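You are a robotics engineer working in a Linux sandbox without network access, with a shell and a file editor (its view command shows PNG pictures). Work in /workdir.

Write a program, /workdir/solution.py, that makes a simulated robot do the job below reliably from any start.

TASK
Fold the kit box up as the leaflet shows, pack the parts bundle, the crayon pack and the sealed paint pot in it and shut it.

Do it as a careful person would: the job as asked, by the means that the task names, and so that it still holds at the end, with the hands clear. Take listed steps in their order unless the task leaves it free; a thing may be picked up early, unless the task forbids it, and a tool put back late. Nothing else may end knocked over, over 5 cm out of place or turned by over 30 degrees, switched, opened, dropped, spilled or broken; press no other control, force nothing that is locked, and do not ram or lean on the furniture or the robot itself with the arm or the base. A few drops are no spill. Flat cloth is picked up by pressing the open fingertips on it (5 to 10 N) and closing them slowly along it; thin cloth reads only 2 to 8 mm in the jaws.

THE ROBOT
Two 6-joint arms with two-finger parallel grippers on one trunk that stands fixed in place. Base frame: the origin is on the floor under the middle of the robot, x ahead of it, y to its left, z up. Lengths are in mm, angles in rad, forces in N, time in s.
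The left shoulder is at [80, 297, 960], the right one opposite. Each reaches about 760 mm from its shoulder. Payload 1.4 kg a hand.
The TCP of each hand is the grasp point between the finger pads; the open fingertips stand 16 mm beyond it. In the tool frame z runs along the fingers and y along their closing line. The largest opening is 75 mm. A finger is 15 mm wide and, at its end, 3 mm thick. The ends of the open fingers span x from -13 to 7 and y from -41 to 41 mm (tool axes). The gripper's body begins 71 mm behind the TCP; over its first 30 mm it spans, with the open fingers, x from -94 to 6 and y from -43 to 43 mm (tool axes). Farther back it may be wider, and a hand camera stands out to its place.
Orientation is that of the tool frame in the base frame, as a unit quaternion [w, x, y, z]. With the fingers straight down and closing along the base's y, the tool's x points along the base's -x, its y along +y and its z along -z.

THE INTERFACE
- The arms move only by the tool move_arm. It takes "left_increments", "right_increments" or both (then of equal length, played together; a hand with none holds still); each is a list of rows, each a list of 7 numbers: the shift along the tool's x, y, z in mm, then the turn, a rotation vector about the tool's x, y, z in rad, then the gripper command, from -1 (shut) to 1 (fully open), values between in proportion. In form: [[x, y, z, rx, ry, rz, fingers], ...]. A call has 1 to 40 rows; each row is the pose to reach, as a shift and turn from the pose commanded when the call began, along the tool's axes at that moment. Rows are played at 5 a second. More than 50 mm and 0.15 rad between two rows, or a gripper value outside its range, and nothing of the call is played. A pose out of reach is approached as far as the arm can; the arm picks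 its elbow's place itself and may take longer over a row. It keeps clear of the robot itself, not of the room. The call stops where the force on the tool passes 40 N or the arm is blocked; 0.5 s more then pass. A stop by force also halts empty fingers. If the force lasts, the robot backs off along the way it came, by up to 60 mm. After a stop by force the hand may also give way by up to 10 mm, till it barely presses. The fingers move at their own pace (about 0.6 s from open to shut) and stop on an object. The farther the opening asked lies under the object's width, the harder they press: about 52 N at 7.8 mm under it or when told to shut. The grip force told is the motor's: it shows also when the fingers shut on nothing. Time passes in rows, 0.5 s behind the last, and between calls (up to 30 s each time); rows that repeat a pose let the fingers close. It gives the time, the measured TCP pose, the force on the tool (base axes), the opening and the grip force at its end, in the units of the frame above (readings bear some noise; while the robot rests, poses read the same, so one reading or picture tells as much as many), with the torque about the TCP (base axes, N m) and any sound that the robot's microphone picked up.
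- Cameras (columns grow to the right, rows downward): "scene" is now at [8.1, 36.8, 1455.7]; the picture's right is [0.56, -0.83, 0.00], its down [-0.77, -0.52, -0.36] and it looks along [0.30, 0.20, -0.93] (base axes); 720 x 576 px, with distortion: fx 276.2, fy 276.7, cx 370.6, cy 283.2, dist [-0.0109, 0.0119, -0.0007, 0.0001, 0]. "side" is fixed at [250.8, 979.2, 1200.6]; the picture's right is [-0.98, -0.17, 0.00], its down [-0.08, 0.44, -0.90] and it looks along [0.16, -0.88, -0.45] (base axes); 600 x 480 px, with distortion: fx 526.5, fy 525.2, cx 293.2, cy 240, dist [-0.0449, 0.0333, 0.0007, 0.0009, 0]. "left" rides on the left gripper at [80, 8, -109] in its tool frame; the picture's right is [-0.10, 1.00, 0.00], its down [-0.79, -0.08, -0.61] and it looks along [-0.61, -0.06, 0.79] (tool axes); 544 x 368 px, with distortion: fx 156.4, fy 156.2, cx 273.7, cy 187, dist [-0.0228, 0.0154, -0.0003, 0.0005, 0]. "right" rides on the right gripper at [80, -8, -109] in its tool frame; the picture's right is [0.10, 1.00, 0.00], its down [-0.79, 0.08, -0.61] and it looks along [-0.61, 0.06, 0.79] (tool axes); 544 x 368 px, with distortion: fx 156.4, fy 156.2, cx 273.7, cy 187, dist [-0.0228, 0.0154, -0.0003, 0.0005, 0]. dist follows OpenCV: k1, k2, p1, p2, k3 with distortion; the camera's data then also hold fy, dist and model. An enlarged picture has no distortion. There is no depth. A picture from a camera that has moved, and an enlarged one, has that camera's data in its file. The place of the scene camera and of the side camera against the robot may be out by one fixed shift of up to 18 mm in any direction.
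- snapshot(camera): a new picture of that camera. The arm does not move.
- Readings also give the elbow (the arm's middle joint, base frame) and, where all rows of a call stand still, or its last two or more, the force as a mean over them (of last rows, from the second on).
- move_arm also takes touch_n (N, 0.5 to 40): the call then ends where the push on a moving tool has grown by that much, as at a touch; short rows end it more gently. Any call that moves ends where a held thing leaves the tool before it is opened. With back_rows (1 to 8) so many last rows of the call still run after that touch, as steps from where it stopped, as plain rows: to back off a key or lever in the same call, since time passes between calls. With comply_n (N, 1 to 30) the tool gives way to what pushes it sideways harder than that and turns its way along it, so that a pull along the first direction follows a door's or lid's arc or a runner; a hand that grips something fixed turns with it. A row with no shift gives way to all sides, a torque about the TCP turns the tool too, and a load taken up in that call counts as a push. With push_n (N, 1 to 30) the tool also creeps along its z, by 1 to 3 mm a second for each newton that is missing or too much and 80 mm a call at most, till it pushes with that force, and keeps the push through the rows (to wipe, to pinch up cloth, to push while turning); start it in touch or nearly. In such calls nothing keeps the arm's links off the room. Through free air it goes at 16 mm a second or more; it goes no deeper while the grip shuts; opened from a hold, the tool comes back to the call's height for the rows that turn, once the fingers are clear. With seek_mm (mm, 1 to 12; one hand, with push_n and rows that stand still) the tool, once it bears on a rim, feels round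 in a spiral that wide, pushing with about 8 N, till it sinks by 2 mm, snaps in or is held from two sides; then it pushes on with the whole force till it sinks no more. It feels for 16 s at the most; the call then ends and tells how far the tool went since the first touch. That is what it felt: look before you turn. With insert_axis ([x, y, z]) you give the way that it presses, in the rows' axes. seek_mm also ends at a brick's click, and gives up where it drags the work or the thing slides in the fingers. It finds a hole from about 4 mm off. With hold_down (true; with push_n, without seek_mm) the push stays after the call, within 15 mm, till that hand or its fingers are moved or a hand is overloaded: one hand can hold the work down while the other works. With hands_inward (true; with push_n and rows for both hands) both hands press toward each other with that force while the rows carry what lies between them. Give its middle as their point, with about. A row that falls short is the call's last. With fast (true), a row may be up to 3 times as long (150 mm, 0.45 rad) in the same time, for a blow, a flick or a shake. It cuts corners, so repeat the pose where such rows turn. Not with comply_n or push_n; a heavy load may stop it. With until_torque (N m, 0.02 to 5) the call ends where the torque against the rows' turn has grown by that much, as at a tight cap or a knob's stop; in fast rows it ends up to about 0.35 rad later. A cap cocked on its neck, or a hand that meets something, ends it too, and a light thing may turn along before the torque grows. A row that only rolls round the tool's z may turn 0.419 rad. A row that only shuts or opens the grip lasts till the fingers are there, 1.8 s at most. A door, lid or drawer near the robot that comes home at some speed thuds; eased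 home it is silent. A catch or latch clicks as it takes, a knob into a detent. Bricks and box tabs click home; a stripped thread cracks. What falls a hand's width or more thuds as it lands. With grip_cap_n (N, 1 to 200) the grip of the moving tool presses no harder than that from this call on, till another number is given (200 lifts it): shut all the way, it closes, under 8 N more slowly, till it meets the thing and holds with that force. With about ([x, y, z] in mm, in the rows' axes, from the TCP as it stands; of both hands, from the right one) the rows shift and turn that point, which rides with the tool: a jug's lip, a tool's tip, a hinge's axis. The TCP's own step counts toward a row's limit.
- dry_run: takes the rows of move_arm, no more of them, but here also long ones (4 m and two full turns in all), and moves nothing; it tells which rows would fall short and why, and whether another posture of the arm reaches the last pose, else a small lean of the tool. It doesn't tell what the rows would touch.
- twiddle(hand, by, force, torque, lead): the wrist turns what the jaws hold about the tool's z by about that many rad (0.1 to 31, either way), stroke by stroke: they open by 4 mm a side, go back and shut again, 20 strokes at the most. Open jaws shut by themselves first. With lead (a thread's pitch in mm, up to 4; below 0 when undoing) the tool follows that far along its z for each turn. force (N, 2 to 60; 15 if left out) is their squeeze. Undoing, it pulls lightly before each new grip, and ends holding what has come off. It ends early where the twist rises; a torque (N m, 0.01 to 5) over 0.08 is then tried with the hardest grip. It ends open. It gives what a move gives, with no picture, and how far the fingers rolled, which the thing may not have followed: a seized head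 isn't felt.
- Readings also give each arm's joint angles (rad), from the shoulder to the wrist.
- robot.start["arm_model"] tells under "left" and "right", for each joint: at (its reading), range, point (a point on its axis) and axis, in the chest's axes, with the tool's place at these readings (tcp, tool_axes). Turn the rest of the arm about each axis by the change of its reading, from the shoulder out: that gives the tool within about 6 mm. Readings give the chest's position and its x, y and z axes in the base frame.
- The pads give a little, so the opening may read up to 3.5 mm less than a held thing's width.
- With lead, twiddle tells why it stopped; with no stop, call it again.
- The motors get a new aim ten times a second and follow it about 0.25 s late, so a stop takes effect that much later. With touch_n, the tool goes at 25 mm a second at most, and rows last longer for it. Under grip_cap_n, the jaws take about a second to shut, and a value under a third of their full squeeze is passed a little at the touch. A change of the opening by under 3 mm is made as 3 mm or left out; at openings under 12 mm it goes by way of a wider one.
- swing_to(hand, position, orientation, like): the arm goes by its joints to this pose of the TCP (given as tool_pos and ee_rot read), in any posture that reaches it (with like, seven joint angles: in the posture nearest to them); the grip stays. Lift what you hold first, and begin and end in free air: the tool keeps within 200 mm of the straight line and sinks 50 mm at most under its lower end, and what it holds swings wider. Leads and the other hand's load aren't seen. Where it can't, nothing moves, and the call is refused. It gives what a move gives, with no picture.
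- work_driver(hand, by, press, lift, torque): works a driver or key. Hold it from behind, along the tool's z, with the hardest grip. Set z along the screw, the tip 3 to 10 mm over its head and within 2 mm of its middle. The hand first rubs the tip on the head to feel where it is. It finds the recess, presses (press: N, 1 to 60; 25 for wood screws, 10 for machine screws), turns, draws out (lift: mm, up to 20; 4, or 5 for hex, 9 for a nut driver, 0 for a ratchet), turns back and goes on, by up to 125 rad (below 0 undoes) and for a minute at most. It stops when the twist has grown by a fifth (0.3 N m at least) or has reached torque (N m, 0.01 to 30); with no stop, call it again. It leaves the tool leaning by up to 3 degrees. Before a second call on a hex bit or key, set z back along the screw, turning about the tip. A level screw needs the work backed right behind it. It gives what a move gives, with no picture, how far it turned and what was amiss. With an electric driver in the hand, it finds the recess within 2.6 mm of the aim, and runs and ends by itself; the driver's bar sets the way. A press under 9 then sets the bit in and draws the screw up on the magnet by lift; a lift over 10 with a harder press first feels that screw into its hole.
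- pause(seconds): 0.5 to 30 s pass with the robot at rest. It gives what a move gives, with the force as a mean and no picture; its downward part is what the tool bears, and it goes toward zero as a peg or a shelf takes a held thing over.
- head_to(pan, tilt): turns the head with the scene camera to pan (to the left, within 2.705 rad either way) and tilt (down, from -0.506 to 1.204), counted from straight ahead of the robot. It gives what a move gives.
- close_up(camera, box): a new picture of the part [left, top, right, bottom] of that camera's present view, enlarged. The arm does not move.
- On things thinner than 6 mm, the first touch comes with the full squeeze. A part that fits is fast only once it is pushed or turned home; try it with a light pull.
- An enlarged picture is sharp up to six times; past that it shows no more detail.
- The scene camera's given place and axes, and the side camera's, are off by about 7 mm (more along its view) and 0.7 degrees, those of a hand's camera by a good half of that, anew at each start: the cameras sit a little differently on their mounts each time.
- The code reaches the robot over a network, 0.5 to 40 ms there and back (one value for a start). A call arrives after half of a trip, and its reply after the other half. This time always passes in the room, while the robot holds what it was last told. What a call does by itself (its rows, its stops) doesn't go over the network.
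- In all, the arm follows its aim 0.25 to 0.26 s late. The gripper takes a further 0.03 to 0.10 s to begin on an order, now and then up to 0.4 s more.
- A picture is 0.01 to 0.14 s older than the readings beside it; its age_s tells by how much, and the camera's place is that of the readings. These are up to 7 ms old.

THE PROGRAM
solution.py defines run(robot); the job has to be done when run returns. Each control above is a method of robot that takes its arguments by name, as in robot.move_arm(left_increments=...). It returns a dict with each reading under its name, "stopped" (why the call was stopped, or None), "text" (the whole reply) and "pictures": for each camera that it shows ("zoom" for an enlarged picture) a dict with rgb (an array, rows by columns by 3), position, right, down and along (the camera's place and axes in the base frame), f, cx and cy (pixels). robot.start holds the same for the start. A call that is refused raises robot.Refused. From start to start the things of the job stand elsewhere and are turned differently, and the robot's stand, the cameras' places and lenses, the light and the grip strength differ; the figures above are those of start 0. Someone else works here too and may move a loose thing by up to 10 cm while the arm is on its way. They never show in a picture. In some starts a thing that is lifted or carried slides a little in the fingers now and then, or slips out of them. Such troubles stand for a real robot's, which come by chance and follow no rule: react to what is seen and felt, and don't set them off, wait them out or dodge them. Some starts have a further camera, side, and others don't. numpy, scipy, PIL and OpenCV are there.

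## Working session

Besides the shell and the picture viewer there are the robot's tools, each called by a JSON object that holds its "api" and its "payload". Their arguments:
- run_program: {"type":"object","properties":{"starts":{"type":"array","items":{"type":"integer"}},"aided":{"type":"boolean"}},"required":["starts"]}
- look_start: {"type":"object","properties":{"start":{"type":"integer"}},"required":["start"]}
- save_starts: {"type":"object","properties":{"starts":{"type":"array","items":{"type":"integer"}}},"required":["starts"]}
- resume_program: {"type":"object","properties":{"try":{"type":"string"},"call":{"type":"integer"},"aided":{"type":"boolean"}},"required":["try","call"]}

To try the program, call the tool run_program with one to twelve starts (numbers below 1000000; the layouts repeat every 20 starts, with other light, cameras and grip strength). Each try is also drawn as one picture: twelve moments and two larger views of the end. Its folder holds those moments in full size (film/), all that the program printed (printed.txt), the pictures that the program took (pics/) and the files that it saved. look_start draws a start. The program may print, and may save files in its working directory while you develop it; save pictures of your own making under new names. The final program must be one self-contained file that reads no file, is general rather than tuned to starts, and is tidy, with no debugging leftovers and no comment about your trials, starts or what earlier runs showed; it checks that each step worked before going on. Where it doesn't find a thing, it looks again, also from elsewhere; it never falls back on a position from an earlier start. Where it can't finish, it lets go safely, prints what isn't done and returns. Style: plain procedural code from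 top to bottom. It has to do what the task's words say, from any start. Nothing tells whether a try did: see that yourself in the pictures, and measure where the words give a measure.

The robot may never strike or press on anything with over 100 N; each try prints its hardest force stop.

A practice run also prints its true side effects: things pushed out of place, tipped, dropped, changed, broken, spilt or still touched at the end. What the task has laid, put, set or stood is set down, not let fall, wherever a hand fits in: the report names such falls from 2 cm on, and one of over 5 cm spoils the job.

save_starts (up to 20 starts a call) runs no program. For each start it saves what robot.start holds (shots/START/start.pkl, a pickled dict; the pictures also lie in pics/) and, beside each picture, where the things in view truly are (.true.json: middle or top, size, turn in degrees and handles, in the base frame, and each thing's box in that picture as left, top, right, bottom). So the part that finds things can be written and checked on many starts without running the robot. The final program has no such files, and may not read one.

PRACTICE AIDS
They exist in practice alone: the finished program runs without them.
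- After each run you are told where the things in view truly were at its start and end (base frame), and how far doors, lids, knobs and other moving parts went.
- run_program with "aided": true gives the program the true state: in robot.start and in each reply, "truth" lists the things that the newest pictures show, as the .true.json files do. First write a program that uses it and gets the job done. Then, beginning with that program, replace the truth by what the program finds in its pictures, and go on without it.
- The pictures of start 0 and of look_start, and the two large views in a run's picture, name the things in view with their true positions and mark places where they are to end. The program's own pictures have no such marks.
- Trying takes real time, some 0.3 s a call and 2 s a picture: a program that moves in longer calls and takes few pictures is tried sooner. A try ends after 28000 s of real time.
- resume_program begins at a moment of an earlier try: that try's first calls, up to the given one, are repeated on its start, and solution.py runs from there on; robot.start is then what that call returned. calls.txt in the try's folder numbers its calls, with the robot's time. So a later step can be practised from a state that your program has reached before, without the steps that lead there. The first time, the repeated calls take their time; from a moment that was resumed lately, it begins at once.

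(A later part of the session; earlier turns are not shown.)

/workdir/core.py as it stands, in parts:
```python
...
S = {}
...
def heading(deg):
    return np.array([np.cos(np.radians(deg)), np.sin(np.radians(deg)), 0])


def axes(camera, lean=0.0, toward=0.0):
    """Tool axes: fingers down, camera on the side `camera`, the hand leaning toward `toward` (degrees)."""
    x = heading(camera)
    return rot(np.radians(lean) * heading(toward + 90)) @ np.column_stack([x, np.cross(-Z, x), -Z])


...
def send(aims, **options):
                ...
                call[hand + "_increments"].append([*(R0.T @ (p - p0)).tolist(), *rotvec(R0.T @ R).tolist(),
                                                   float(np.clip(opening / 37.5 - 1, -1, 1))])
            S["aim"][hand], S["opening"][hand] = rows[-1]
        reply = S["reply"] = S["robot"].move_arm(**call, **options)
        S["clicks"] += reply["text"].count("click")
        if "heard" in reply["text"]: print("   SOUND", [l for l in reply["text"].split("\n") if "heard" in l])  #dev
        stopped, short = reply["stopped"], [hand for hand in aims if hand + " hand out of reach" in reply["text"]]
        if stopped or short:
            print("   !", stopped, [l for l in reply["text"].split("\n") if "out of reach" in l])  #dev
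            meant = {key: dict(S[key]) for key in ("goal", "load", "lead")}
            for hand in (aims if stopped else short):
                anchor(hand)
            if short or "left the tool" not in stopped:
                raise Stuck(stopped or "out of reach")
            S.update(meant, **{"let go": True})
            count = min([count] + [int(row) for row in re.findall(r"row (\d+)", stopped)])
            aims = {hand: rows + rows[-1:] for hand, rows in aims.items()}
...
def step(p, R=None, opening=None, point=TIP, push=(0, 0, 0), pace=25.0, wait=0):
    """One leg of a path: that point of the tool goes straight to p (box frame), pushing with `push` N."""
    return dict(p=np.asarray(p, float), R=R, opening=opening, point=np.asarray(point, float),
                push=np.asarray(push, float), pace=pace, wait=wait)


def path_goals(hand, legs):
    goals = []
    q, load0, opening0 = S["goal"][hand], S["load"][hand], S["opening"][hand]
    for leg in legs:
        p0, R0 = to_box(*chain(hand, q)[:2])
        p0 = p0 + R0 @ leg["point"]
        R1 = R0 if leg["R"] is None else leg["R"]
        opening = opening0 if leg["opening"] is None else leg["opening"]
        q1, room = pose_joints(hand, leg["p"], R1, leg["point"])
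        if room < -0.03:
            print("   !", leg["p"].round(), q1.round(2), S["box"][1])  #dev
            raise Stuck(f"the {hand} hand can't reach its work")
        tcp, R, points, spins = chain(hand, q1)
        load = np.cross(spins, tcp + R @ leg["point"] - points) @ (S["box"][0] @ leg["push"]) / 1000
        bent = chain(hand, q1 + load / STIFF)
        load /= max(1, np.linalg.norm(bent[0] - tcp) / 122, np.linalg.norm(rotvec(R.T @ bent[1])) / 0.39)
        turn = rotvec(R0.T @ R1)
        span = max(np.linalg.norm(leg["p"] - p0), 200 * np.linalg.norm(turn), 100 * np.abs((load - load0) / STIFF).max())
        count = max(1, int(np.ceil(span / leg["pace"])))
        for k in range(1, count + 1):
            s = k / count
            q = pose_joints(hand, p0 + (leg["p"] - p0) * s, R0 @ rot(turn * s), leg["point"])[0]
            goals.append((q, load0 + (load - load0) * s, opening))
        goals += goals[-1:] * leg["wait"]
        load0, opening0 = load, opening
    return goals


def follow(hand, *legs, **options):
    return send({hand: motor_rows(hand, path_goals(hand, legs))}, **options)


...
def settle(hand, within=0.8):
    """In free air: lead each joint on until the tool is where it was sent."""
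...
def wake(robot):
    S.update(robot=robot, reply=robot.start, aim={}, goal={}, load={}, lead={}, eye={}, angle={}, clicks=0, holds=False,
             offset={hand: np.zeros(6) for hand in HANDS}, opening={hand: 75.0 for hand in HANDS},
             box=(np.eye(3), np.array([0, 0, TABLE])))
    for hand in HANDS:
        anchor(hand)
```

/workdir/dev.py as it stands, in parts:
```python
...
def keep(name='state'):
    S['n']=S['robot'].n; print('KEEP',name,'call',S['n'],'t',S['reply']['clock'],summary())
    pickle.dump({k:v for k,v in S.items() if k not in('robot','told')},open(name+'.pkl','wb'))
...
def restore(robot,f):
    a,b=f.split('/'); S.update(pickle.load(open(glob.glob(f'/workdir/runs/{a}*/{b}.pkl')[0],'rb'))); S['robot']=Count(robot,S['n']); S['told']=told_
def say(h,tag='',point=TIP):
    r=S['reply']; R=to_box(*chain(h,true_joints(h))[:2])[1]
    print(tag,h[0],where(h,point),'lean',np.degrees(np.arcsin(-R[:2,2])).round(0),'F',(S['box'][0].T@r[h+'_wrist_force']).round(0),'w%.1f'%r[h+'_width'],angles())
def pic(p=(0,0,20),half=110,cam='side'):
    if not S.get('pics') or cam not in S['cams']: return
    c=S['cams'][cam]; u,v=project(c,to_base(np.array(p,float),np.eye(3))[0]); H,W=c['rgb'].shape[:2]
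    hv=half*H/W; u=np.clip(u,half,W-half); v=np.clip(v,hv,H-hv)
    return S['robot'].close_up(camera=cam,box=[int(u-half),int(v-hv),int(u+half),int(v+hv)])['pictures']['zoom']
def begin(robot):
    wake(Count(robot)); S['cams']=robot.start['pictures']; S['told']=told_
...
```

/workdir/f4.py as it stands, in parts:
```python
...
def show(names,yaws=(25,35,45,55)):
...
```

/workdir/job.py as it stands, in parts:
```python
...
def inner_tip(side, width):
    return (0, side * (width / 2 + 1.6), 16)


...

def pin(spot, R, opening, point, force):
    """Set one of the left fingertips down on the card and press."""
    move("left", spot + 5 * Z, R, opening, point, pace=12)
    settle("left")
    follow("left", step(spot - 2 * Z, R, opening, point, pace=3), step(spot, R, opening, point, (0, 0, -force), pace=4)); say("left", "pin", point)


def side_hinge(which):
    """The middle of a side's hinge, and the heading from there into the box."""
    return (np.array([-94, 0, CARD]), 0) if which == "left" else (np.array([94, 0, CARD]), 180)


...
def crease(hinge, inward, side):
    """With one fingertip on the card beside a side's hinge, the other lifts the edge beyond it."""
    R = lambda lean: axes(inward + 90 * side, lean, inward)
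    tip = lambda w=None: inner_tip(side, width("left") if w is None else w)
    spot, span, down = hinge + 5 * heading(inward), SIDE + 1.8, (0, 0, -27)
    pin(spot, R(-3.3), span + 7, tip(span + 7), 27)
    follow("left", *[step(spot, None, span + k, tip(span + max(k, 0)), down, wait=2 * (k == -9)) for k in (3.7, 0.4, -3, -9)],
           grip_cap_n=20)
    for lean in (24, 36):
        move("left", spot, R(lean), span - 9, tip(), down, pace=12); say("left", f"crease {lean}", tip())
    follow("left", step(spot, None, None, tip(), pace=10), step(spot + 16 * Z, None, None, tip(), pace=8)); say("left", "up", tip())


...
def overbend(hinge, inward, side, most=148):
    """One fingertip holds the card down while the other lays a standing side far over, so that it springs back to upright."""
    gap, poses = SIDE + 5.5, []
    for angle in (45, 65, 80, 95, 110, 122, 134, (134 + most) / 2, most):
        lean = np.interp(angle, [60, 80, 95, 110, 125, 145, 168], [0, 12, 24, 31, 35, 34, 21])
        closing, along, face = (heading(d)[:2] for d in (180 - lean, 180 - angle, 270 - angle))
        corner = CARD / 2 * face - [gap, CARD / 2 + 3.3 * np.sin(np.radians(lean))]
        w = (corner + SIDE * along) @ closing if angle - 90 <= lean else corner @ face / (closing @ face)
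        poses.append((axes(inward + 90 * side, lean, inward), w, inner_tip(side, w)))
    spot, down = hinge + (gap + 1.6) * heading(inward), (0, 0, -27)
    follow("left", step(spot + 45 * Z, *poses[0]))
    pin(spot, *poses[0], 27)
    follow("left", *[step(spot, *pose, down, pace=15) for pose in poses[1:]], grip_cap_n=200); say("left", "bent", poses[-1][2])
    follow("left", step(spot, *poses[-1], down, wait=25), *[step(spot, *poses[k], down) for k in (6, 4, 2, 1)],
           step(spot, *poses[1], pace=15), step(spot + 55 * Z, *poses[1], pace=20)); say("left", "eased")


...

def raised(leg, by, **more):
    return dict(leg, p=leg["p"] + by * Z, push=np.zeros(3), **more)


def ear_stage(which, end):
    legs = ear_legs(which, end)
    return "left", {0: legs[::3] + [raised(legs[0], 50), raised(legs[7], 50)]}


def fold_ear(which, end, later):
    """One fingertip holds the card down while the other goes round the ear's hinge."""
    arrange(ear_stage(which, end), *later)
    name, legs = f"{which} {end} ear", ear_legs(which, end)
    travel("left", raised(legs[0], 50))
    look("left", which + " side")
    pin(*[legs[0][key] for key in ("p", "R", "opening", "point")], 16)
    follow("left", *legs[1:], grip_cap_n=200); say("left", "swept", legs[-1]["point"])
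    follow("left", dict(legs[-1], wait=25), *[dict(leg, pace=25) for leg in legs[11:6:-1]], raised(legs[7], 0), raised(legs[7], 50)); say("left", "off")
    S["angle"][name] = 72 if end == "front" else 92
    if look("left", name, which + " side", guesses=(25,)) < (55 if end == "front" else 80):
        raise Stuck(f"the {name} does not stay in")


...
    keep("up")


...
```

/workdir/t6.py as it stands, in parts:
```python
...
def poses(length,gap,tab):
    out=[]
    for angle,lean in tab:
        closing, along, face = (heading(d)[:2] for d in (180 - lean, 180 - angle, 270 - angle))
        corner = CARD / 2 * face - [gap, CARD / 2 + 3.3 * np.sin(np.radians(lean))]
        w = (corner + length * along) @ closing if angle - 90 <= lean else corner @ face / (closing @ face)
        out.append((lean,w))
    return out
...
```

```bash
    (top, path), R = way, lambda lean: axes(180, lean, 90)
    legs = [step(on_lid(total, top), R(-8), 75, (0, -43.4, -4), pace=14) for total in np.linspace(opened(), 102, 5)]
    return ([dict(legs[0], p=legs[0]["p"] + 28 * Y)] + legs
            + [step(on_lid(total, radius), R(lean), 75, (0, -40.8, 16), (0, -1, -1), pace=10) for total, radius, lean in path])


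def push_stages(way):
    return ("left", {0: push_legs(way)[::2]}), at_front((0, -100, 45, 25), (0, -87, 22, 25), (0, -62, 46, 9))


def push_lid(way):
    """With the right hand's shut fingers before the front wall, so that the box can't slide, push the lid over."""
    arrange(*push_stages(way))
    if S["holds"]:
        let_go("right")
    R = facing(25, best(*push_stages(way)[1]))
    travel("right", step([0, -100, 45], R, 0, NOSE), 62)
    follow("right", step([0, -92, 22], R, 0, NOSE, pace=10), step([0, -84, 22], R, 0, NOSE, pace=5)); say("right", "stop", NOSE)
    legs = push_legs(way)
    travel("left", legs[0], way[0] + 50); say("left", "behind", legs[0]["point"])
    follow("left", *legs[1:]); say("left", f"pushed {legs[-1]['p']}", legs[-1]["point"])
    pic((0, 0, 70), 130)
    return legs


def crease_lid():
    legs = push_lid(CREASING)
    follow("left", dict(legs[-1], wait=20), *[dict(leg, pace=22) for leg in legs[-2:1:-1]]); say("left", "back")
    S["angle"].update(LID_CREASED)
    survey("lid", "back wall", guesses=(8, 45))
    if opened() < 55:
        raise Stuck("the lid does not stay up")


def on_panel(name, grip, angles, **more):
    """The leg that brings the fingertips to a grip (place and axes on the flat blank), with the hinges at these angles."""
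    R, t = panel_pose(name, {**S["angle"], **angles})
    return step(R @ grip[0] + t, R @ grip[1], 0, **more)


def wing_leg(which, slant, angle, lid=()):
    out = 1 if which == "right" else -1
    grip = [out * 114, 246, CARD / 2], rot(-out * np.radians(slant) * Z) @ np.column_stack([-out * X, -out * Z, -Y])
    return on_panel(which + " wing", grip, {which + " wing": angle, **dict(lid)})


def wing_stage(which, lid=()):
    return "left", {slant: [wing_leg(which, slant, angle, lid) for angle in (0, 55, 110, 166)]
                    + [backed(wing_leg(which, slant, angle, lid), 45) for angle in (0, 94)] for slant in (12, 6, 18, 0)}


def fold_wing(which):
    """The wing is pinched from the lid's top and rolled far over, so that it springs back to square."""
    name = which + " wing"
    hold_front()
    arrange(wing_stage(which))
    slant = best(*wing_stage(which))
    start = max(0, S["angle"].get(name, 0))
    travel("left", backed(wing_leg(which, slant, start), 45, opening=50), 225)
    look("left", "lid", "back wall")
    pinch("left", wing_leg(which, slant, start))
    pic((0, 100, 110), 130)
    follow("left", *[wing_leg(which, slant, angle) for angle in np.linspace(start, 166, 9)]); say("left", "rolled")
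    follow("left", dict(wing_leg(which, slant, 166), wait=25), *[wing_leg(which, slant, angle) for angle in (145, 128, 110, 94)])
    let_go("left", 22, 50)
    S["angle"][name] = 89


def flap_legs(slant, u):
    """The flap is folded while the lid is laid back, for the hand can't lean far enough forward."""
    grip = [u, 286, CARD / 2], rot(np.radians(slant) * Z) @ np.column_stack([-X, -Z, -Y])
    return [on_panel("flap", grip, {"flap": angle, "back wall": S["angle"]["back wall"] - part * (opened() - 30)})
            for angle, part in ((0, 0), (30, 0.3), (60, 0.6), (90, 0.9), (115, 1), (90, 0.9), (66, 0.6), (62, 0.35))]


def flap_stage():
    return "left", {way: legs[:5] + [backed(legs[0], 42), backed(legs[-1], 42)]
                    for way in ((0, 0), (15, 20), (30, 40), (45, 45)) for legs in [flap_legs(*way)]}


def fold_flap():
    hold_front()
    arrange(flap_stage())
    way = best(*flap_stage())
    travel("left", backed(flap_legs(*way)[0], 42, opening=50), 225)
    look("left", "lid", "back wall")
    legs = flap_legs(*way)
    pinch("left", legs[0])
    follow("left", *legs[1:4], dict(legs[4], wait=10)); say("left", f"most {way}")
    pic((0, 100, 110), 130)
    follow("left", *legs[5:])
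    let_go("left", 30, 42)
    S["angle"].update({"flap": 60, "back wall": S["angle"]["back wall"] - 0.35 * (opened() - 30)})
    if survey("flap", "lid", "back wall", "left wing", "right wing", guesses=(10,)) < 35:
        raise Stuck("the flap does not stay folded")


def over_hinge(total, push, **more):
    """The left hand's leg that has one fingertip on the lid and the other behind the back wall."""
    spot, lean = on_lid(total, 58), np.interp(total, [158, 180], [28, 24])
    w = (84 - spot[1]) / np.cos(np.radians(lean)) - 3.3
    return step(spot, axes(180, lean, 90), w, (0, -w / 2 - 3.3, 16), push, **more)


def shut():
    """The left hand brings the lid down, and a finger of the right hand tucks the flap in behind the front wall."""
    survey("lid", "back wall")
    push_lid(SHUTTING)
    keep("ajar")
    aside = best(*push_stages(SHUTTING)[1])
    front, rear = lambda: where("left", (0, -width("left") / 2 - 3.3, 16)), lambda: where("left", (0, width("left") / 2, 16))
    shift = lambda: (rear() - [0, 82.85, 0]) * Y
    leg = lambda v, z, push=0, lean=9: step([0, v, z], facing(lean, aside), 0, NOSE, (0, push, 0), pace=6)
    lower = guide("left", [over_hinge(158, (0, -1, -2), pace=5)], 0, 4, 3)
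    follow("right", dict(leg(-104, 30, 0, 20), pace=25), leg(-104, 60))
    lag = guide("right", [leg(-86, 58, 1), leg(-74, 50, 3)], 0, 3, 1, shift)
    for v in (-64, -60, -56):
        lag = guide("right", [leg(v, 47, 6)], lag, 3.5, 2, shift)
        pic((0, -30, 50), 110)
        guide("left", [over_hinge(176, (0, -4, -11), pace=3, wait=3)], lower, 3, 2)
        pic((0, -30, 50), 110)
        if front()[2] < 46:
            break
        guide("left", [over_hinge(160, (0, -1, -2), pace=3)], lower, 4, 2)
    follow("right", dict(leg(-100, 50), pace=25))
    guide("left", [over_hinge(182, (0, -2, -14), pace=3, wait=10)], lower, 3, 2)
    follow("left", dict(over_hinge(181, (0, 0, -4)), opening=75, point=np.array([0, -40.8, 16]), wait=2))
    move("left", where("left") + [0, 60, 90], pace=15); say("left", "off")
    park("right")
    S["angle"].update({"back wall": 88, "lid": 93, "flap": 85})
    survey("lid", "back wall", guesses=(45, 65))
    if opened() < 168:
        raise Stuck("the lid does not stay shut")


def back_off():
    """Both hands let go of what they touch and draw back."""
    for hand in HANDS:
        anchor(hand)
        leg = aimed(hand)
        if leg["p"][2] < 230 and not (S["holds"] and hand == "right"):
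            swing(hand, S["goal"][hand], S["goal"][hand], opening=max(width(hand), 30))
            swing(hand, eased(hand, backed(leg, 45), backed(leg, 45)["p"][2]))


def attempt(job, *details, tries=3):
    """Do one step, and try again where its check fails."""
    for again in range(tries)[::-1]:
        try:
            return job(*details)
        except (Stuck, S["robot"].Refused) as trouble:
            print("FAIL", job.__name__, trouble); keep("fail"); pic()  #dev
            if not again or S.get("once"):
                raise
            back_off()


def fold_tray():
    first = max(HANDS, key=lambda which: min(margins(*side_stage(which), place()[None]).max(), 0.1))
    later = [ear_stage("left", "front"), ear_stage("right", "front"), *front_stages()]
    attempt(fold_side, first, later)
    attempt(fold_side, HANDS[first == "left"], later)
    keep("sides")
    attempt(fold_ear, "left", "front", later[1:])
    attempt(fold_ear, "right", "front", later[2:])
    keep("ears")
    attempt(fold_front, tries=1)
    keep("front")


def fold_back():
    attempt(fold_ear, "left", "back", [ear_stage("right", "back"), back_stage()])
    attempt(fold_ear, "right", "back", [back_stage()])
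    keep("backears")
    attempt(raise_back)
    keep("up")


def fold_lid():
    attempt(crease_lid)
    keep("creased")
    attempt(fold_wing, "right")
    attempt(fold_wing, "left")
    keep("wings")
    attempt(fold_flap)
    keep("flap")
E
sed -i 's/^CARD = 2.7$/CARD, SIDE = 2.7, 37.2/' see.py
cat > mock.py <<'E'
"offline stand-in: perfect tracking; runs the whole folding on each layout to test reach and the planner"
import core, see, dev, job, json
from job import *
TP=np.load('truepose.npy'); GEO=pickle.load(open('geo.pkl','rb'))
def fake_reply():
    r=dict(S.get('reply') or {},text='',stopped=None,clock=S.get('rows',0)/5)
    for h in HANDS:
        r[h+'_joint angles']=np.insert(S['goal'][h]-S['offset'][h],2,0); r[h+'_width']=max(S['opening'][h],2.3 if h=='left' else 8.4); r[h+'_wrist_force']=np.zeros(3)
    S['reply']=r
def fsend(aims,**o):
    S['rows']=S.get('rows',0)+max(len(bridged(h,r)) for h,r in aims.items())+2.5
    for h,rows in aims.items():
        if rows: S['aim'][h],S['opening'][h]=rows[-1]
    fake_reply()
def flook(hand,*free,guesses=()): return S['angle'].get(free[0],0) if free else None
def install():
    for m in (core,see,dev,job):
        m.send=fsend; m.look=flook
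        for n in ('anchor','settle','say','pic','keep'): setattr(m,n,lambda *a,**k:None)
def setup(k):
    install(); S.clear(); x,y,a=TP[k][:3]
    if abs(a)<3.2: a=np.degrees(a)
    q={h:np.array([PARKED[h],*DRAWN_IN]) for h in HANDS}; z=lambda:{h:np.zeros(6) for h in HANDS}
    S.update(robot=type('R',(),dict(Refused=KeyError))(),aim=dict(q),goal=dict(q),load=z(),lead=z(),offset=z(),eye={},angle={},clicks=1,holds=False,once=True,
             opening={h:75. for h in HANDS},box=(rot(Z*np.radians(a)),np.array([x,y,740.]))); fake_reply()
    raw=pickle.load(open(f'shots/{k}/start.pkl','rb'))['pictures']['scene']; S['head error']=(np.eye(3),np.zeros(3))
    R,t,_,n=find_box(in_scene_frame(raw),{}); RB,tB=S['box']; R=RB@rot(Z*rotvec(R)[2]); t=tB+RB@(t*[1,1,0]); R=RB@R.T
    S['head error']=(R,tB-R@t); return raw
def things(k):
    d={}
    for c in ('scene','side','left','right'):
        try: d.update({t['name']:t for t in json.load(open(f'shots/{k}/pics/000_{c}.true.json'))['things']})
        except FileNotFoundError: pass
    return d
def fake_maps(k,raw):
    "the start pictures have the arms in them: count the hidden cells as table"
    old=see.colours
    def col(*a,**kw):
        m=old(*a,**kw); hidden=~np.any(list(m.values()),0); m['table']=m['table']|cv2.morphologyEx(np.uint8(hidden),cv2.MORPH_OPEN,np.ones((5,5))).astype(bool)
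        m['white'][:int(cells(np.array([330,0]))[0]),int(cells(np.array([0,330]))[1]):]=False
        b=np.zeros(hidden.shape,np.uint8); cv2.fillPoly(b,[cells(GEO[k]['board'])[:,::-1].round().astype(np.int32)],1); m['board']=m['board']|(b>0); return m
    see.colours=col; map_table(raw); see.colours=old
if __name__=='__main__':
    for k in map(int,sys.argv[1:]):
        fake_maps(k,setup(k)); print('==',k,place().round())
        log=[]; job.print=lambda *a:log.append(a)
        oc=job.carry
        def c(h,t): print('  ',*log[-1][1:],'for',[f.name for f in __import__('traceback').extract_stack() if f.name.startswith(('fold','raise','crease','shut'))][-1]); oc(h,t)
        job.carry=c
        try: fold_tray(); fold_back(); fold_lid(); shut(); print('   ok %.0f s'%S['reply']['clock'])
        except Stuck as e: print('   STUCK',e,log[-2:])
        job.carry=oc
E
time python3 mock.py 18 0 5 2
```

```text
== 18 [376. 122.  35.]
   [376. 122.  35.] -0.19 -> [430. 130.  44.] [ 15.  89.  96. 167.] for raise_back
   ok 405 s
== 0 [360. 256.  23.]
   [360. 256.  23.] -0.29 -> [370. 250.  40.] [ 25.  83. 113. 124.] for fold_ear
   [370. 250.  40.] -0.37 -> [440. 170.  52.] [ 14.  95.  21. 111.] for raise_back
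   ok 417 s
== 5 [300. 151.  25.]
   [300. 151.  25.] -0.12 -> [350. 200.  48.] [30. 65. 25. 97.] for fold_side
   [350. 200.  48.] -0.68 -> [440. 160.  48.] [15. 30. 23. 92.] for raise_back
   ok 414 s
== 2 [422. 123.  72.]
   [422. 123.  72.] -0.45 -> [370. 140.  52.] [ 28.  51. 119. 165.] for fold_side
   [370. 140.  52.] 0.05 -> [380. 150.  44.] [ 26.  94. 153. 167.] for fold_ear
   [380. 150.  44.] -0.32 -> [440. 160.  48.] [ 15.  86. 101. 164.] for raise_back
   ok 423 s
real	0m15.751s
user	0m14.725s
sys	0m0.596s
```

```bash
cd /workdir; python3 mock.py 1 3 4 6 7 8 9 10 11 12 13 14 15 16 17 19 | cut -c1-110 | tr '\n' '|' | sed 's/==/\n/g; s/\. */ /g; s/  */ /g'
cat > solution.py <<'E'
import sys; sys.path.insert(0,'/workdir')
from job import *
def run(robot):
    begin(robot); S['once']=True
    attempt(calibrate); keep('cal')
    fold_tray(); fold_back(); fold_lid(); attempt(shut); keep('shut')
E
```

```text
 1 [347 184 37 ]| [347 184 37 ] -0 52 -> [440 160 48 ] [ 15 92 19 161 ] for raise_back| ok 407 s|
 3 [323 158 63 ]| [323 158 63 ] -0 23 -> [370 180 48 ] [ 28 80 76 137 ] for fold_ear| [370 180 48 ] -0 48 -> [440 170 52 ] [ 14 78 16 156 ] for raise_back| ok 415 s|
 4 [431 137 54 ]| [431 137 54 ] -0 29 -> [380 160 52 ] [26 61 53 80 ] for fold_side| [380 160 52 ] -0 42 -> [440 160 48 ] [ 15 72 71 112 ] for raise_back| ok 414 s|
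 6 [407 192 53 ]| [407 192 53 ] -0 16 -> [440 160 52 ] [ 15 89 53 106 ] for raise_back| ok 407 s|
 7 [380 55 29 ]| [380 55 29 ] -0 28 -> [340 90 24 ] [25 53 39 76 ] for fold_side| [340 90 24 ] -0 26 -> [430 130 44 ] [15 72 30 92 ] for raise_back| ok 413 s|
 8 [393 165 44 ]| [393 165 44 ] -0 19 -> [440 160 48 ] [ 15 92 86 134 ] for raise_back| ok 406 s|
 9 [341 171 47 ]| [341 171 47 ] 0 03 -> [360 170 40 ] [ 27 87 73 143 ] for fold_ear| [360 170 40 ] -0 45 -> [440 160 48 ] [15 34 25 66 ] for raise_back| ok 414 s|
 10 [404 273 20 ]| [404 273 20 ] -0 11 -> [400 250 28 ] [ 25 79 31 133 ] for fold_side| [400 250 28 ] 0 00 -> [400 230 36 ] [ 25 93 90 126 ] for fold_ear| [400 230 36 ] -0 35 -> [440 160 48 ] [ 15 99 37 112 ] for raise_back| ok 421 s|
 11 [336 211 39 ]| [336 211 39 ] 0 05 -> [360 190 40 ] [ 27 89 28 123 ] for fold_ear| [360 190 40 ] -0 45 -> [440 170 48 ] [13 44 14 83 ] for raise_back| ok 413 s|
 12 [363 231 13 ]| [363 231 13 ] 0 03 -> [360 220 24 ] [25 66 86 78 ] for fold_side| [360 220 24 ] -0 08 -> [360 200 32 ] [ 27 94 118 70 ] for fold_ear| [360 200 32 ] -0 34 -> [440 160 48 ] [ 15 99 72 109 ] for raise_back| ok 421 s|
 13 [333 202 69 ]| [333 202 69 ] -0 02 -> [330 200 52 ] [ 55 39 40 131 ] for fold_side| [330 200 52 ] -0 13 -> [370 200 48 ] [ 30 89 95 140 ] for fold_ear| [370 200 48 ] -0 48 -> [440 160 48 ] [ 15 84 20 112 ] for raise_back| ok 421 s|
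 14 [377 249 68 ]| [377 249 68 ] -0 57 -> [360 230 52 ] [ 26 67 51 171 ] for fold_side| [360 230 52 ] -0 62 -> [440 160 48 ] [ 15 86 28 168 ] for raise_back| ok 415 s|
 15 [390 110 19 ]| [390 110 19 ] -0 01 -> [370 130 20 ] [ 26 76 38 120 ] for fold_side| [370 130 20 ] -0 31 -> [430 130 44 ] [ 15 101 81 139 ] for raise_back| ok 412 s|
 16 [311 93 24 ]| [311 93 24 ] -0 09 -> [350 140 44 ] [ 28 85 31 126 ] for fold_side| [350 140 44 ] -0 62 -> [430 130 44 ] [15 47 16 68 ] for raise_back| ok 413 s|
 17 [368 93 31 ]| [368 93 31 ] 0 04 -> [350 110 32 ] [ 28 58 38 101 ] for fold_side| [350 110 32 ] -0 38 -> [430 130 44 ] [ 15 88 67 131 ] for raise_back| ok 414 s|
 19 [366 97 21 ]| [366 97 21 ] -0 16 -> [430 130 44 ] [ 15 104 100 168 ] for raise_back| ok 406 s|
```

{"api": "run_program", "payload": {"starts": [18], "aided": true}}

```text
start 18: the program crashed; ended at 87 s after 47 calls; force stops 1, the hardest at 40 N; side effects: none; picture: runs/088_start18/film.png
truly, at the start (base frame, mm): kit box middle [376.0, 122.0, 741.0], turned 35.0 degrees; parts bundle middle [658.0, -39.0, 755.0], turned -37.0 degrees; kit box inside top [375.0, 123.0, 743.0], turned 35.0 degrees; crayon pack middle [610.0, -103.0, 755.0], turned -37.0 degrees; sealed paint pot middle [563.0, -168.0, 759.0], turned -37.0 degrees; kit box left side middle [284.0, 57.0, 741.0], turned to 0.0 degrees (shut 90.0, open 0.0); kit box left front ear middle [342.0, -25.0, 741.0], turned to 0.0 degrees (shut 90.0, open 0.0); kit box back wall middle [319.0, 204.0, 741.0], turned to -0.0 degrees (shut 90.0, open 0.0); kit box left back ear middle [227.0, 139.0, 741.0], turned to 0.0 degrees (shut 90.0, open 0.0); kit box front wall middle [434.0, 40.0, 741.0], turned to -0.0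 degrees (shut 90.0, open 0.0); kit box wall top middle [446.0, 22.0, 741.0], turned to 0.0 degrees (shut 90.0, open 0.0); kit box right side middle [468.0, 187.0, 741.0], turned to 0.0 degrees (shut 90.0, open 0.0); kit box inner wall middle [459.0, 4.0, 741.0], turned to 0.0 degrees (shut 90.0, open 0.0); kit box lid middle [264.0, 282.0, 741.0], turned to 0.0 degrees (shut 90.0, open 0.0); kit box right back ear middle [411.0, 268.0, 741.0], turned to 0.0 degrees (shut 90.0, open 0.0); kit box left lid wing middle [178.0, 225.0, 741.0], turned to 0.0 degrees (shut 90.0, open 0.0)
truly, at the end (base frame, mm): kit box middle [376.0, 123.0, 741.0], turned 35.0 degrees; parts bundle middle [658.0, -39.0, 755.0], turned -37.0 degrees; kit box inside top [375.0, 124.0, 743.0], turned 35.0 degrees; crayon pack middle [610.0, -103.0, 755.0], turned -37.0 degrees; sealed paint pot middle [563.0, -168.0, 759.0], turned -37.0 degrees; kit box left side middle [284.0, 58.0, 742.0], turned to 0.1 degrees (shut 90.0, open 0.0); kit box left back ear middle [227.0, 140.0, 742.0], turned to 0.1 degrees (shut 90.0, open 0.0); kit box left front ear middle [342.0, -24.0, 742.0], turned to 0.0 degrees (shut 90.0, open 0.0); kit box back wall middle [319.0, 205.0, 742.0], turned to 0.1 degrees (shut 90.0, open 0.0); kit box front wall middle [434.0, 41.0, 742.0], turned to 0.0 degrees (shut 90.0, open 0.0); kit box wall top middle [446.0, 23.0, 742.0], turned to 0.0 degrees (shut 90.0, open 0.0); kit box inner wall middle [459.0, 5.0, 742.0], turned to -0.0 degrees (shut 90.0, open 0.0); kit box left lid wing middle [178.0, 226.0, 742.0], turned to 0.0 degrees (shut 90.0, open 0.0); kit box lid middle [264.0, 283.0, 742.0], turned to -0.1 degrees (shut 90.0, open 0.0); kit box right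 side middle [469.0, 187.0, 741.0], turned to 0.0 degrees (shut 90.0, open 0.0); kit box right back ear middle [411.0, 269.0, 742.0], turned to 0.0 degrees (shut 90.0, open 0.0)
truly, parts that move: kit box left side turns from 90 (shut) to 0 (open) degrees: 0 at the start, 0 to 0.1 on the way, 0.1 at the end; kit box left front ear turns from 90 (shut) to 0 (open) degrees: 0 at the start, 0 to 0 on the way, 0 at the end; kit box back wall turns from 90 (shut) to 0 (open) degrees: -0 at the start, -0 to 0.1 on the way, 0.1 at the end; kit box left back ear turns from 90 (shut) to 0 (open) degrees: 0 at the start, 0 to 0.1 on the way, 0.1 at the end; kit box front wall turns from 90 (shut) to 0 (open) degrees: -0 at the start, -0 to -0 on the way, 0 at the end; kit box wall top turns from 90 (shut) to 0 (open) degrees: 0 at the start, 0 to 0 on the way, 0 at the end; kit box right side turns from 90 (shut) to 0 (open) degrees: 0 at the start, 0 to 0 on the way, 0 at the end; kit box inner wall turns from 90 (shut) to 0 (open) degrees: 0 at the start, 0 to 0 on the way, -0 at the end
  cal r 150 [ 1.9 18.3  8.8] 0.1 [  80.1   -6.7 -111.4]
  cal r 163 [-1.3  1.5  0.2] 0.7 [  80.1   -6.7 -111.4]
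  cal r 159 [0.8 0.5 2.7] 1.4 [  80.1   -6.7 -111.4]
  cal l 92 [ 1.  -8.1  0.2] 1.4 [  82.4   14.9 -116.2]
  cal l 166 [-1.4  0.3  1.9] 1.4 [  82.4   14.9 -116.2]
  cal l 107 [ 0.8 -0.2 -1.4] 1.3 [  82.4   14.9 -116.2]
  cal l 117 [ 0.4 -1.2  1.3] 1.3 [  82.4   14.9 -116.2]
KEEP cal call 36 t 69.2  box 376,122 35
  look40 l [107, 99, 66] [-0. -2.] 0.0 err [-9.  5.] LS=2/0
pin l [-92.5   1.1   2.1] lean [-3.  0.] F [ 1.  2. 24.] w46.4  box 376,122,741 35 t0
   ! stopped in row 1 (left hand): the force on the tool passed its limit at 40 N (the readings are from after the stop); the commanded pose is now the measured one []
FAIL fold_side stopped in row 1 (left hand): the force on the tool passed its limit at 40 N (the readings are from after the stop); the commanded pose is now the measured one
KEEP fail call 47 t 87.1  box 376,123 35
Traceback (most recent call last):
  File "solution.py", line 6, in run
    fold_tray(); fold_back(); fold_lid(); attempt(shut); keep('shut')
    ~~~~~~~~~^^
  File "/workdir/job.py", line 540, in fold_tray
    attempt(fold_side, first, later)
    ~~~~~~~^^^^^^^^^^^^^^^^^^^^^^^^^
  File "/workdir/job.py", line 529, in attempt
    return job(*details)
  File "/workdir/job.py", line 177, in fold_side
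    crease(hinge, inward, side)
    ~~~~~~^^^^^^^^^^^^^^^^^^^^^
  File "/workdir/job.py", line 131, in crease
    follow("left", *[step(spot, None, span + k, tip(span + max(k, 0)), down, wait=2 * (k == -9)) for k in (3.7, 0.4, -3, -9)],
    ~~~~~~^^^^^^^^^^^^^^^^^^^^^^^^^^^^^^^^^^^^^^^^^^^^^^^^^^^^^^^^^^^^^^^^^^^^^^^^^^^^^^^^^^^^^^^^^^^^^^^^^^^^^^^^^^^^^^^^^^^^
  File "/workdir/core.py", line 228, in follow
    return send({hand: motor_rows(hand, path_goals(hand, legs))}, **options)
  File "/workdir/core.py", line 169, in send
    raise Stuck(stopped or "out of reach")
core.Stuck: stopped in row 1 (left hand): the force on the tool passed its limit at 40 N (the readings are from after the stop); the commanded pose is now the measured one
```

```bash
cd /workdir && python3 - <<'E'
s=open('job.py').read()
s=s.replace("SIDE + 1.8, (0, 0, -27)","SIDE + 1.8, (0, 0, -23)").replace("tip(span + 7), 27)","tip(span + 7), 23)").replace("           grip_cap_n=20)","           grip_cap_n=18)")
s=s.replace('''        poses.append((axes(inward + 90 * side, lean, inward), w, inner_tip(side, w)))
    spot, down = hinge + (gap + 1.6) * heading(inward), (0, 0, -27)
    follow("left", step(spot + 45 * Z, *poses[0]))
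    pin(spot, *poses[0], 27)
    follow("left", *[step(spot, *pose, down, pace=15) for pose in poses[1:]], grip_cap_n=200); say("left", "bent", poses[-1][2])
    follow("left", step(spot, *poses[-1], down, wait=25), *[step(spot, *poses[k], down) for k in (6, 4, 2, 1)],
           step(spot, *poses[1], pace=15), step(spot + 55 * Z, *poses[1], pace=20)); say("left", "eased")
''','''        legs.append(step(hinge + (gap + 1.6) * heading(inward), axes(inward + 90 * side, lean, inward), w, inner_tip(side, w),
                         (0, 0, -np.interp(angle, [90, 135], [19, 27])), pace=15))
    follow("left", raised(legs[0], 45, pace=25))
    pin(legs[0])
    follow("left", *legs[1:], grip_cap_n=200); say("left", "bent", legs[-1]["point"])
    follow("left", dict(legs[-1], wait=25), *[dict(legs[k], pace=25) for k in (6, 4, 2, 1)], raised(legs[1], 0), raised(legs[1], 55)); say("left", "eased")
''').replace("gap, poses = SIDE + 5.5, []","gap, legs = SIDE + 5.5, []")
a=s.index('def pin('); b=s.index('def side_hinge')
s=s[:a]+'''def raised(leg, by, **more):
    return dict(leg, p=leg["p"] + by * Z, push=np.zeros(3), **more)


def pin(leg):
    """Set one of the left fingertips down on the card, then press."""
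    follow("left", raised(leg, 5, pace=12))
    settle("left")
    follow("left", raised(leg, -2, pace=3), dict(leg, pace=4)); say("left", "pin", leg["point"])


'''+s[b:]
a=s.rindex('def raised('); b=s.index('def ear_stage'); s=s[:a]+s[b:]
s=s.replace('pin(spot, R(-3.3), span + 7, tip(span + 7), 23)','pin(step(spot, R(-3.3), span + 7, tip(span + 7), down))')
s=s.replace('pin(*[legs[0][key] for key in ("p", "R", "opening", "point")], 16)','pin(legs[0])')
s=s.replace('''print("FAIL", job.__name__, trouble); keep("fail"); pic()  #dev''','''print("FAIL", job.__name__, details[:2] if job != fold_side else details[0], str(trouble)[:90]); keep(f"fail{S['robot'].n}")  #dev''')
s=s.replace('''    for again in range(tries)[::-1]:
        try:
            return job(*details)
''','''    S["firmness"] = 1.0
    for again in range(tries)[::-1]:
        try:
            return job(*details)
''').replace('''                raise
            back_off()''','''                raise
            S["firmness"] *= 0.88 if "force" in str(trouble) else 1
            back_off()''')
open('job.py','w').write(s)
s=open('core.py').read()
s=s.replace('(S["box"][0] @ leg["push"]) / 1000','(S["box"][0] @ leg["push"]) * S["firmness"] / 1000').replace('clicks=0, holds=False,','clicks=0, holds=False, firmness=1.0,')
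s=s.replace('print("   !", stopped, [l for','print("   !", stopped and stopped[:75], [l[:80] for')
open('core.py','w').write(s)
E
sed -i 's/clicks=1,/clicks=1,firmness=1,/' mock.py
cat > solution.py <<'E'
import sys,traceback; sys.path.insert(0,'/workdir')
from job import *
def run(robot):
    try:
        restore(robot,'088/cal'); S['once']=False
        fold_tray(); fold_back(); fold_lid(); attempt(shut,tries=1); keep('shut')
    except Stuck as e: print('END',e)
    S['pics']=1; pic((0,0,40),130); print('\n'*1200+' '*1200)
E
cat > show.sh <<'E'
#!/bin/bash
# show.sh pattern [run] : lines of a run (default newest)
d=$(ls -d runs/${2}* | tail -1); grep -E "$1" $d/printed.txt | sed 's/\. / /g; s/\.\]/]/g; s/\[ */[/g; s/  */ /g' | cut -c1-170
E
```

```text
(no output)
```

{"api": "resume_program", "payload": {"try": "088_start18", "call": 36, "aided": true}}

```text
start 18: the program ran to its end; ended at 217 s after 84 calls; force stops 0; side effects: none; picture: runs/089_start18/film.png
truly, at the start (base frame, mm): kit box middle [376.0, 122.0, 741.0], turned 35.0 degrees; parts bundle middle [658.0, -39.0, 755.0], turned -37.0 degrees; kit box inside top [375.0, 123.0, 743.0], turned 35.0 degrees; crayon pack middle [610.0, -103.0, 755.0], turned -37.0 degrees; sealed paint pot middle [563.0, -168.0, 759.0], turned -37.0 degrees; kit box left side middle [284.0, 57.0, 741.0], turned to 0.0 degrees (shut 90.0, open 0.0); kit box left front ear middle [342.0, -25.0, 741.0], turned to 0.0 degrees (shut 90.0, open 0.0); kit box back wall middle [319.0, 204.0, 741.0], turned to -0.0 degrees (shut 90.0, open 0.0); kit box left back ear middle [227.0, 139.0, 741.0], turned to 0.0 degrees (shut 90.0, open 0.0); kit box front wall middle [434.0, 40.0,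 741.0], turned to -0.0 degrees (shut 90.0, open 0.0); kit box wall top middle [446.0, 22.0, 741.0], turned to 0.0 degrees (shut 90.0, open 0.0); kit box right side middle [468.0, 187.0, 741.0], turned to 0.0 degrees (shut 90.0, open 0.0); kit box inner wall middle [459.0, 4.0, 741.0], turned to 0.0 degrees (shut 90.0, open 0.0); kit box lid middle [264.0, 282.0, 741.0], turned to 0.0 degrees (shut 90.0, open 0.0); kit box right back ear middle [411.0, 268.0, 741.0], turned to 0.0 degrees (shut 90.0, open 0.0); kit box left lid wing middle [178.0, 225.0, 741.0], turned to 0.0 degrees (shut 90.0, open 0.0)
truly, at the end (base frame, mm): kit box middle [383.0, 145.0, 741.0], turned 36.0 degrees; parts bundle middle [658.0, -39.0, 755.0], turned -37.0 degrees; kit box inside top [382.0, 147.0, 743.0], turned 36.0 degrees; crayon pack middle [610.0, -103.0, 755.0], turned -37.0 degrees; sealed paint pot middle [563.0, -168.0, 759.0], turned -37.0 degrees; kit box left side middle [302.0, 86.0, 759.0], turned to 70.3 degrees (shut 90.0, open 0.0); kit box left front ear middle [362.0, 5.0, 759.0], turned to 0.5 degrees (shut 90.0, open 0.0); kit box left back ear middle [243.0, 166.0, 759.0], turned to 0.1 degrees (shut 90.0, open 0.0); kit box front wall middle [442.0, 64.0, 742.0], turned to 0.5 degrees (shut 90.0, open 0.0); kit box back wall middle [324.0, 226.0, 742.0], turned to 0.0 degrees (shut 90.0, open 0.0); kit box wall top middle [455.0, 46.0, 742.0], turned to -0.0 degrees (shut 90.0, open 0.0); kit box inner wall middle [468.0, 29.0, 742.0], turned to -0.0 degrees (shut 90.0, open 0.0); kit box left lid wing middle [183.0, 244.0, 742.0], turned to 0.3 degrees (shut 90.0, open 0.0); kit box right side middle [474.0, 212.0, 742.0], turned to 1.0 degrees (shut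 90.0, open 0.0); kit box lid middle [268.0, 303.0, 742.0], turned to -0.0 degrees (shut 90.0, open 0.0); kit box right front ear middle [533.0, 130.0, 742.0], turned to 0.3 degrees (shut 90.0, open 0.0)
truly, parts that move: kit box left side turns from 90 (shut) to 0 (open) degrees: 0 at the start, 0 to 121.9 on the way, 70.3 at the end; kit box left front ear turns from 90 (shut) to 0 (open) degrees: 0 at the start, 0 to 0.6 on the way, 0.5 at the end; kit box back wall turns from 90 (shut) to 0 (open) degrees: -0 at the start, -0 to 0.2 on the way, 0 at the end; kit box left back ear turns from 90 (shut) to 0 (open) degrees: 0 at the start, 0 to 0.1 on the way, 0.1 at the end; kit box front wall turns from 90 (shut) to 0 (open) degrees: -0 at the start, -0 to 0.6 on the way, 0.5 at the end; kit box wall top turns from 90 (shut) to 0 (open) degrees: 0 at the start, 0 to 0 on the way, -0 at the end; kit box right side turns from 90 (shut) to 0 (open) degrees: 0 at the start, 0 to 1 on the way, 1 at the end; kit box inner wall turns from 90 (shut) to 0 (open) degrees: 0 at the start, 0 to 0 on the way, -0 at the end
does not stand
KEEP fail119 call 119 t 216.6 LS=70 box 383,145 36
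END the left side does not stand
```

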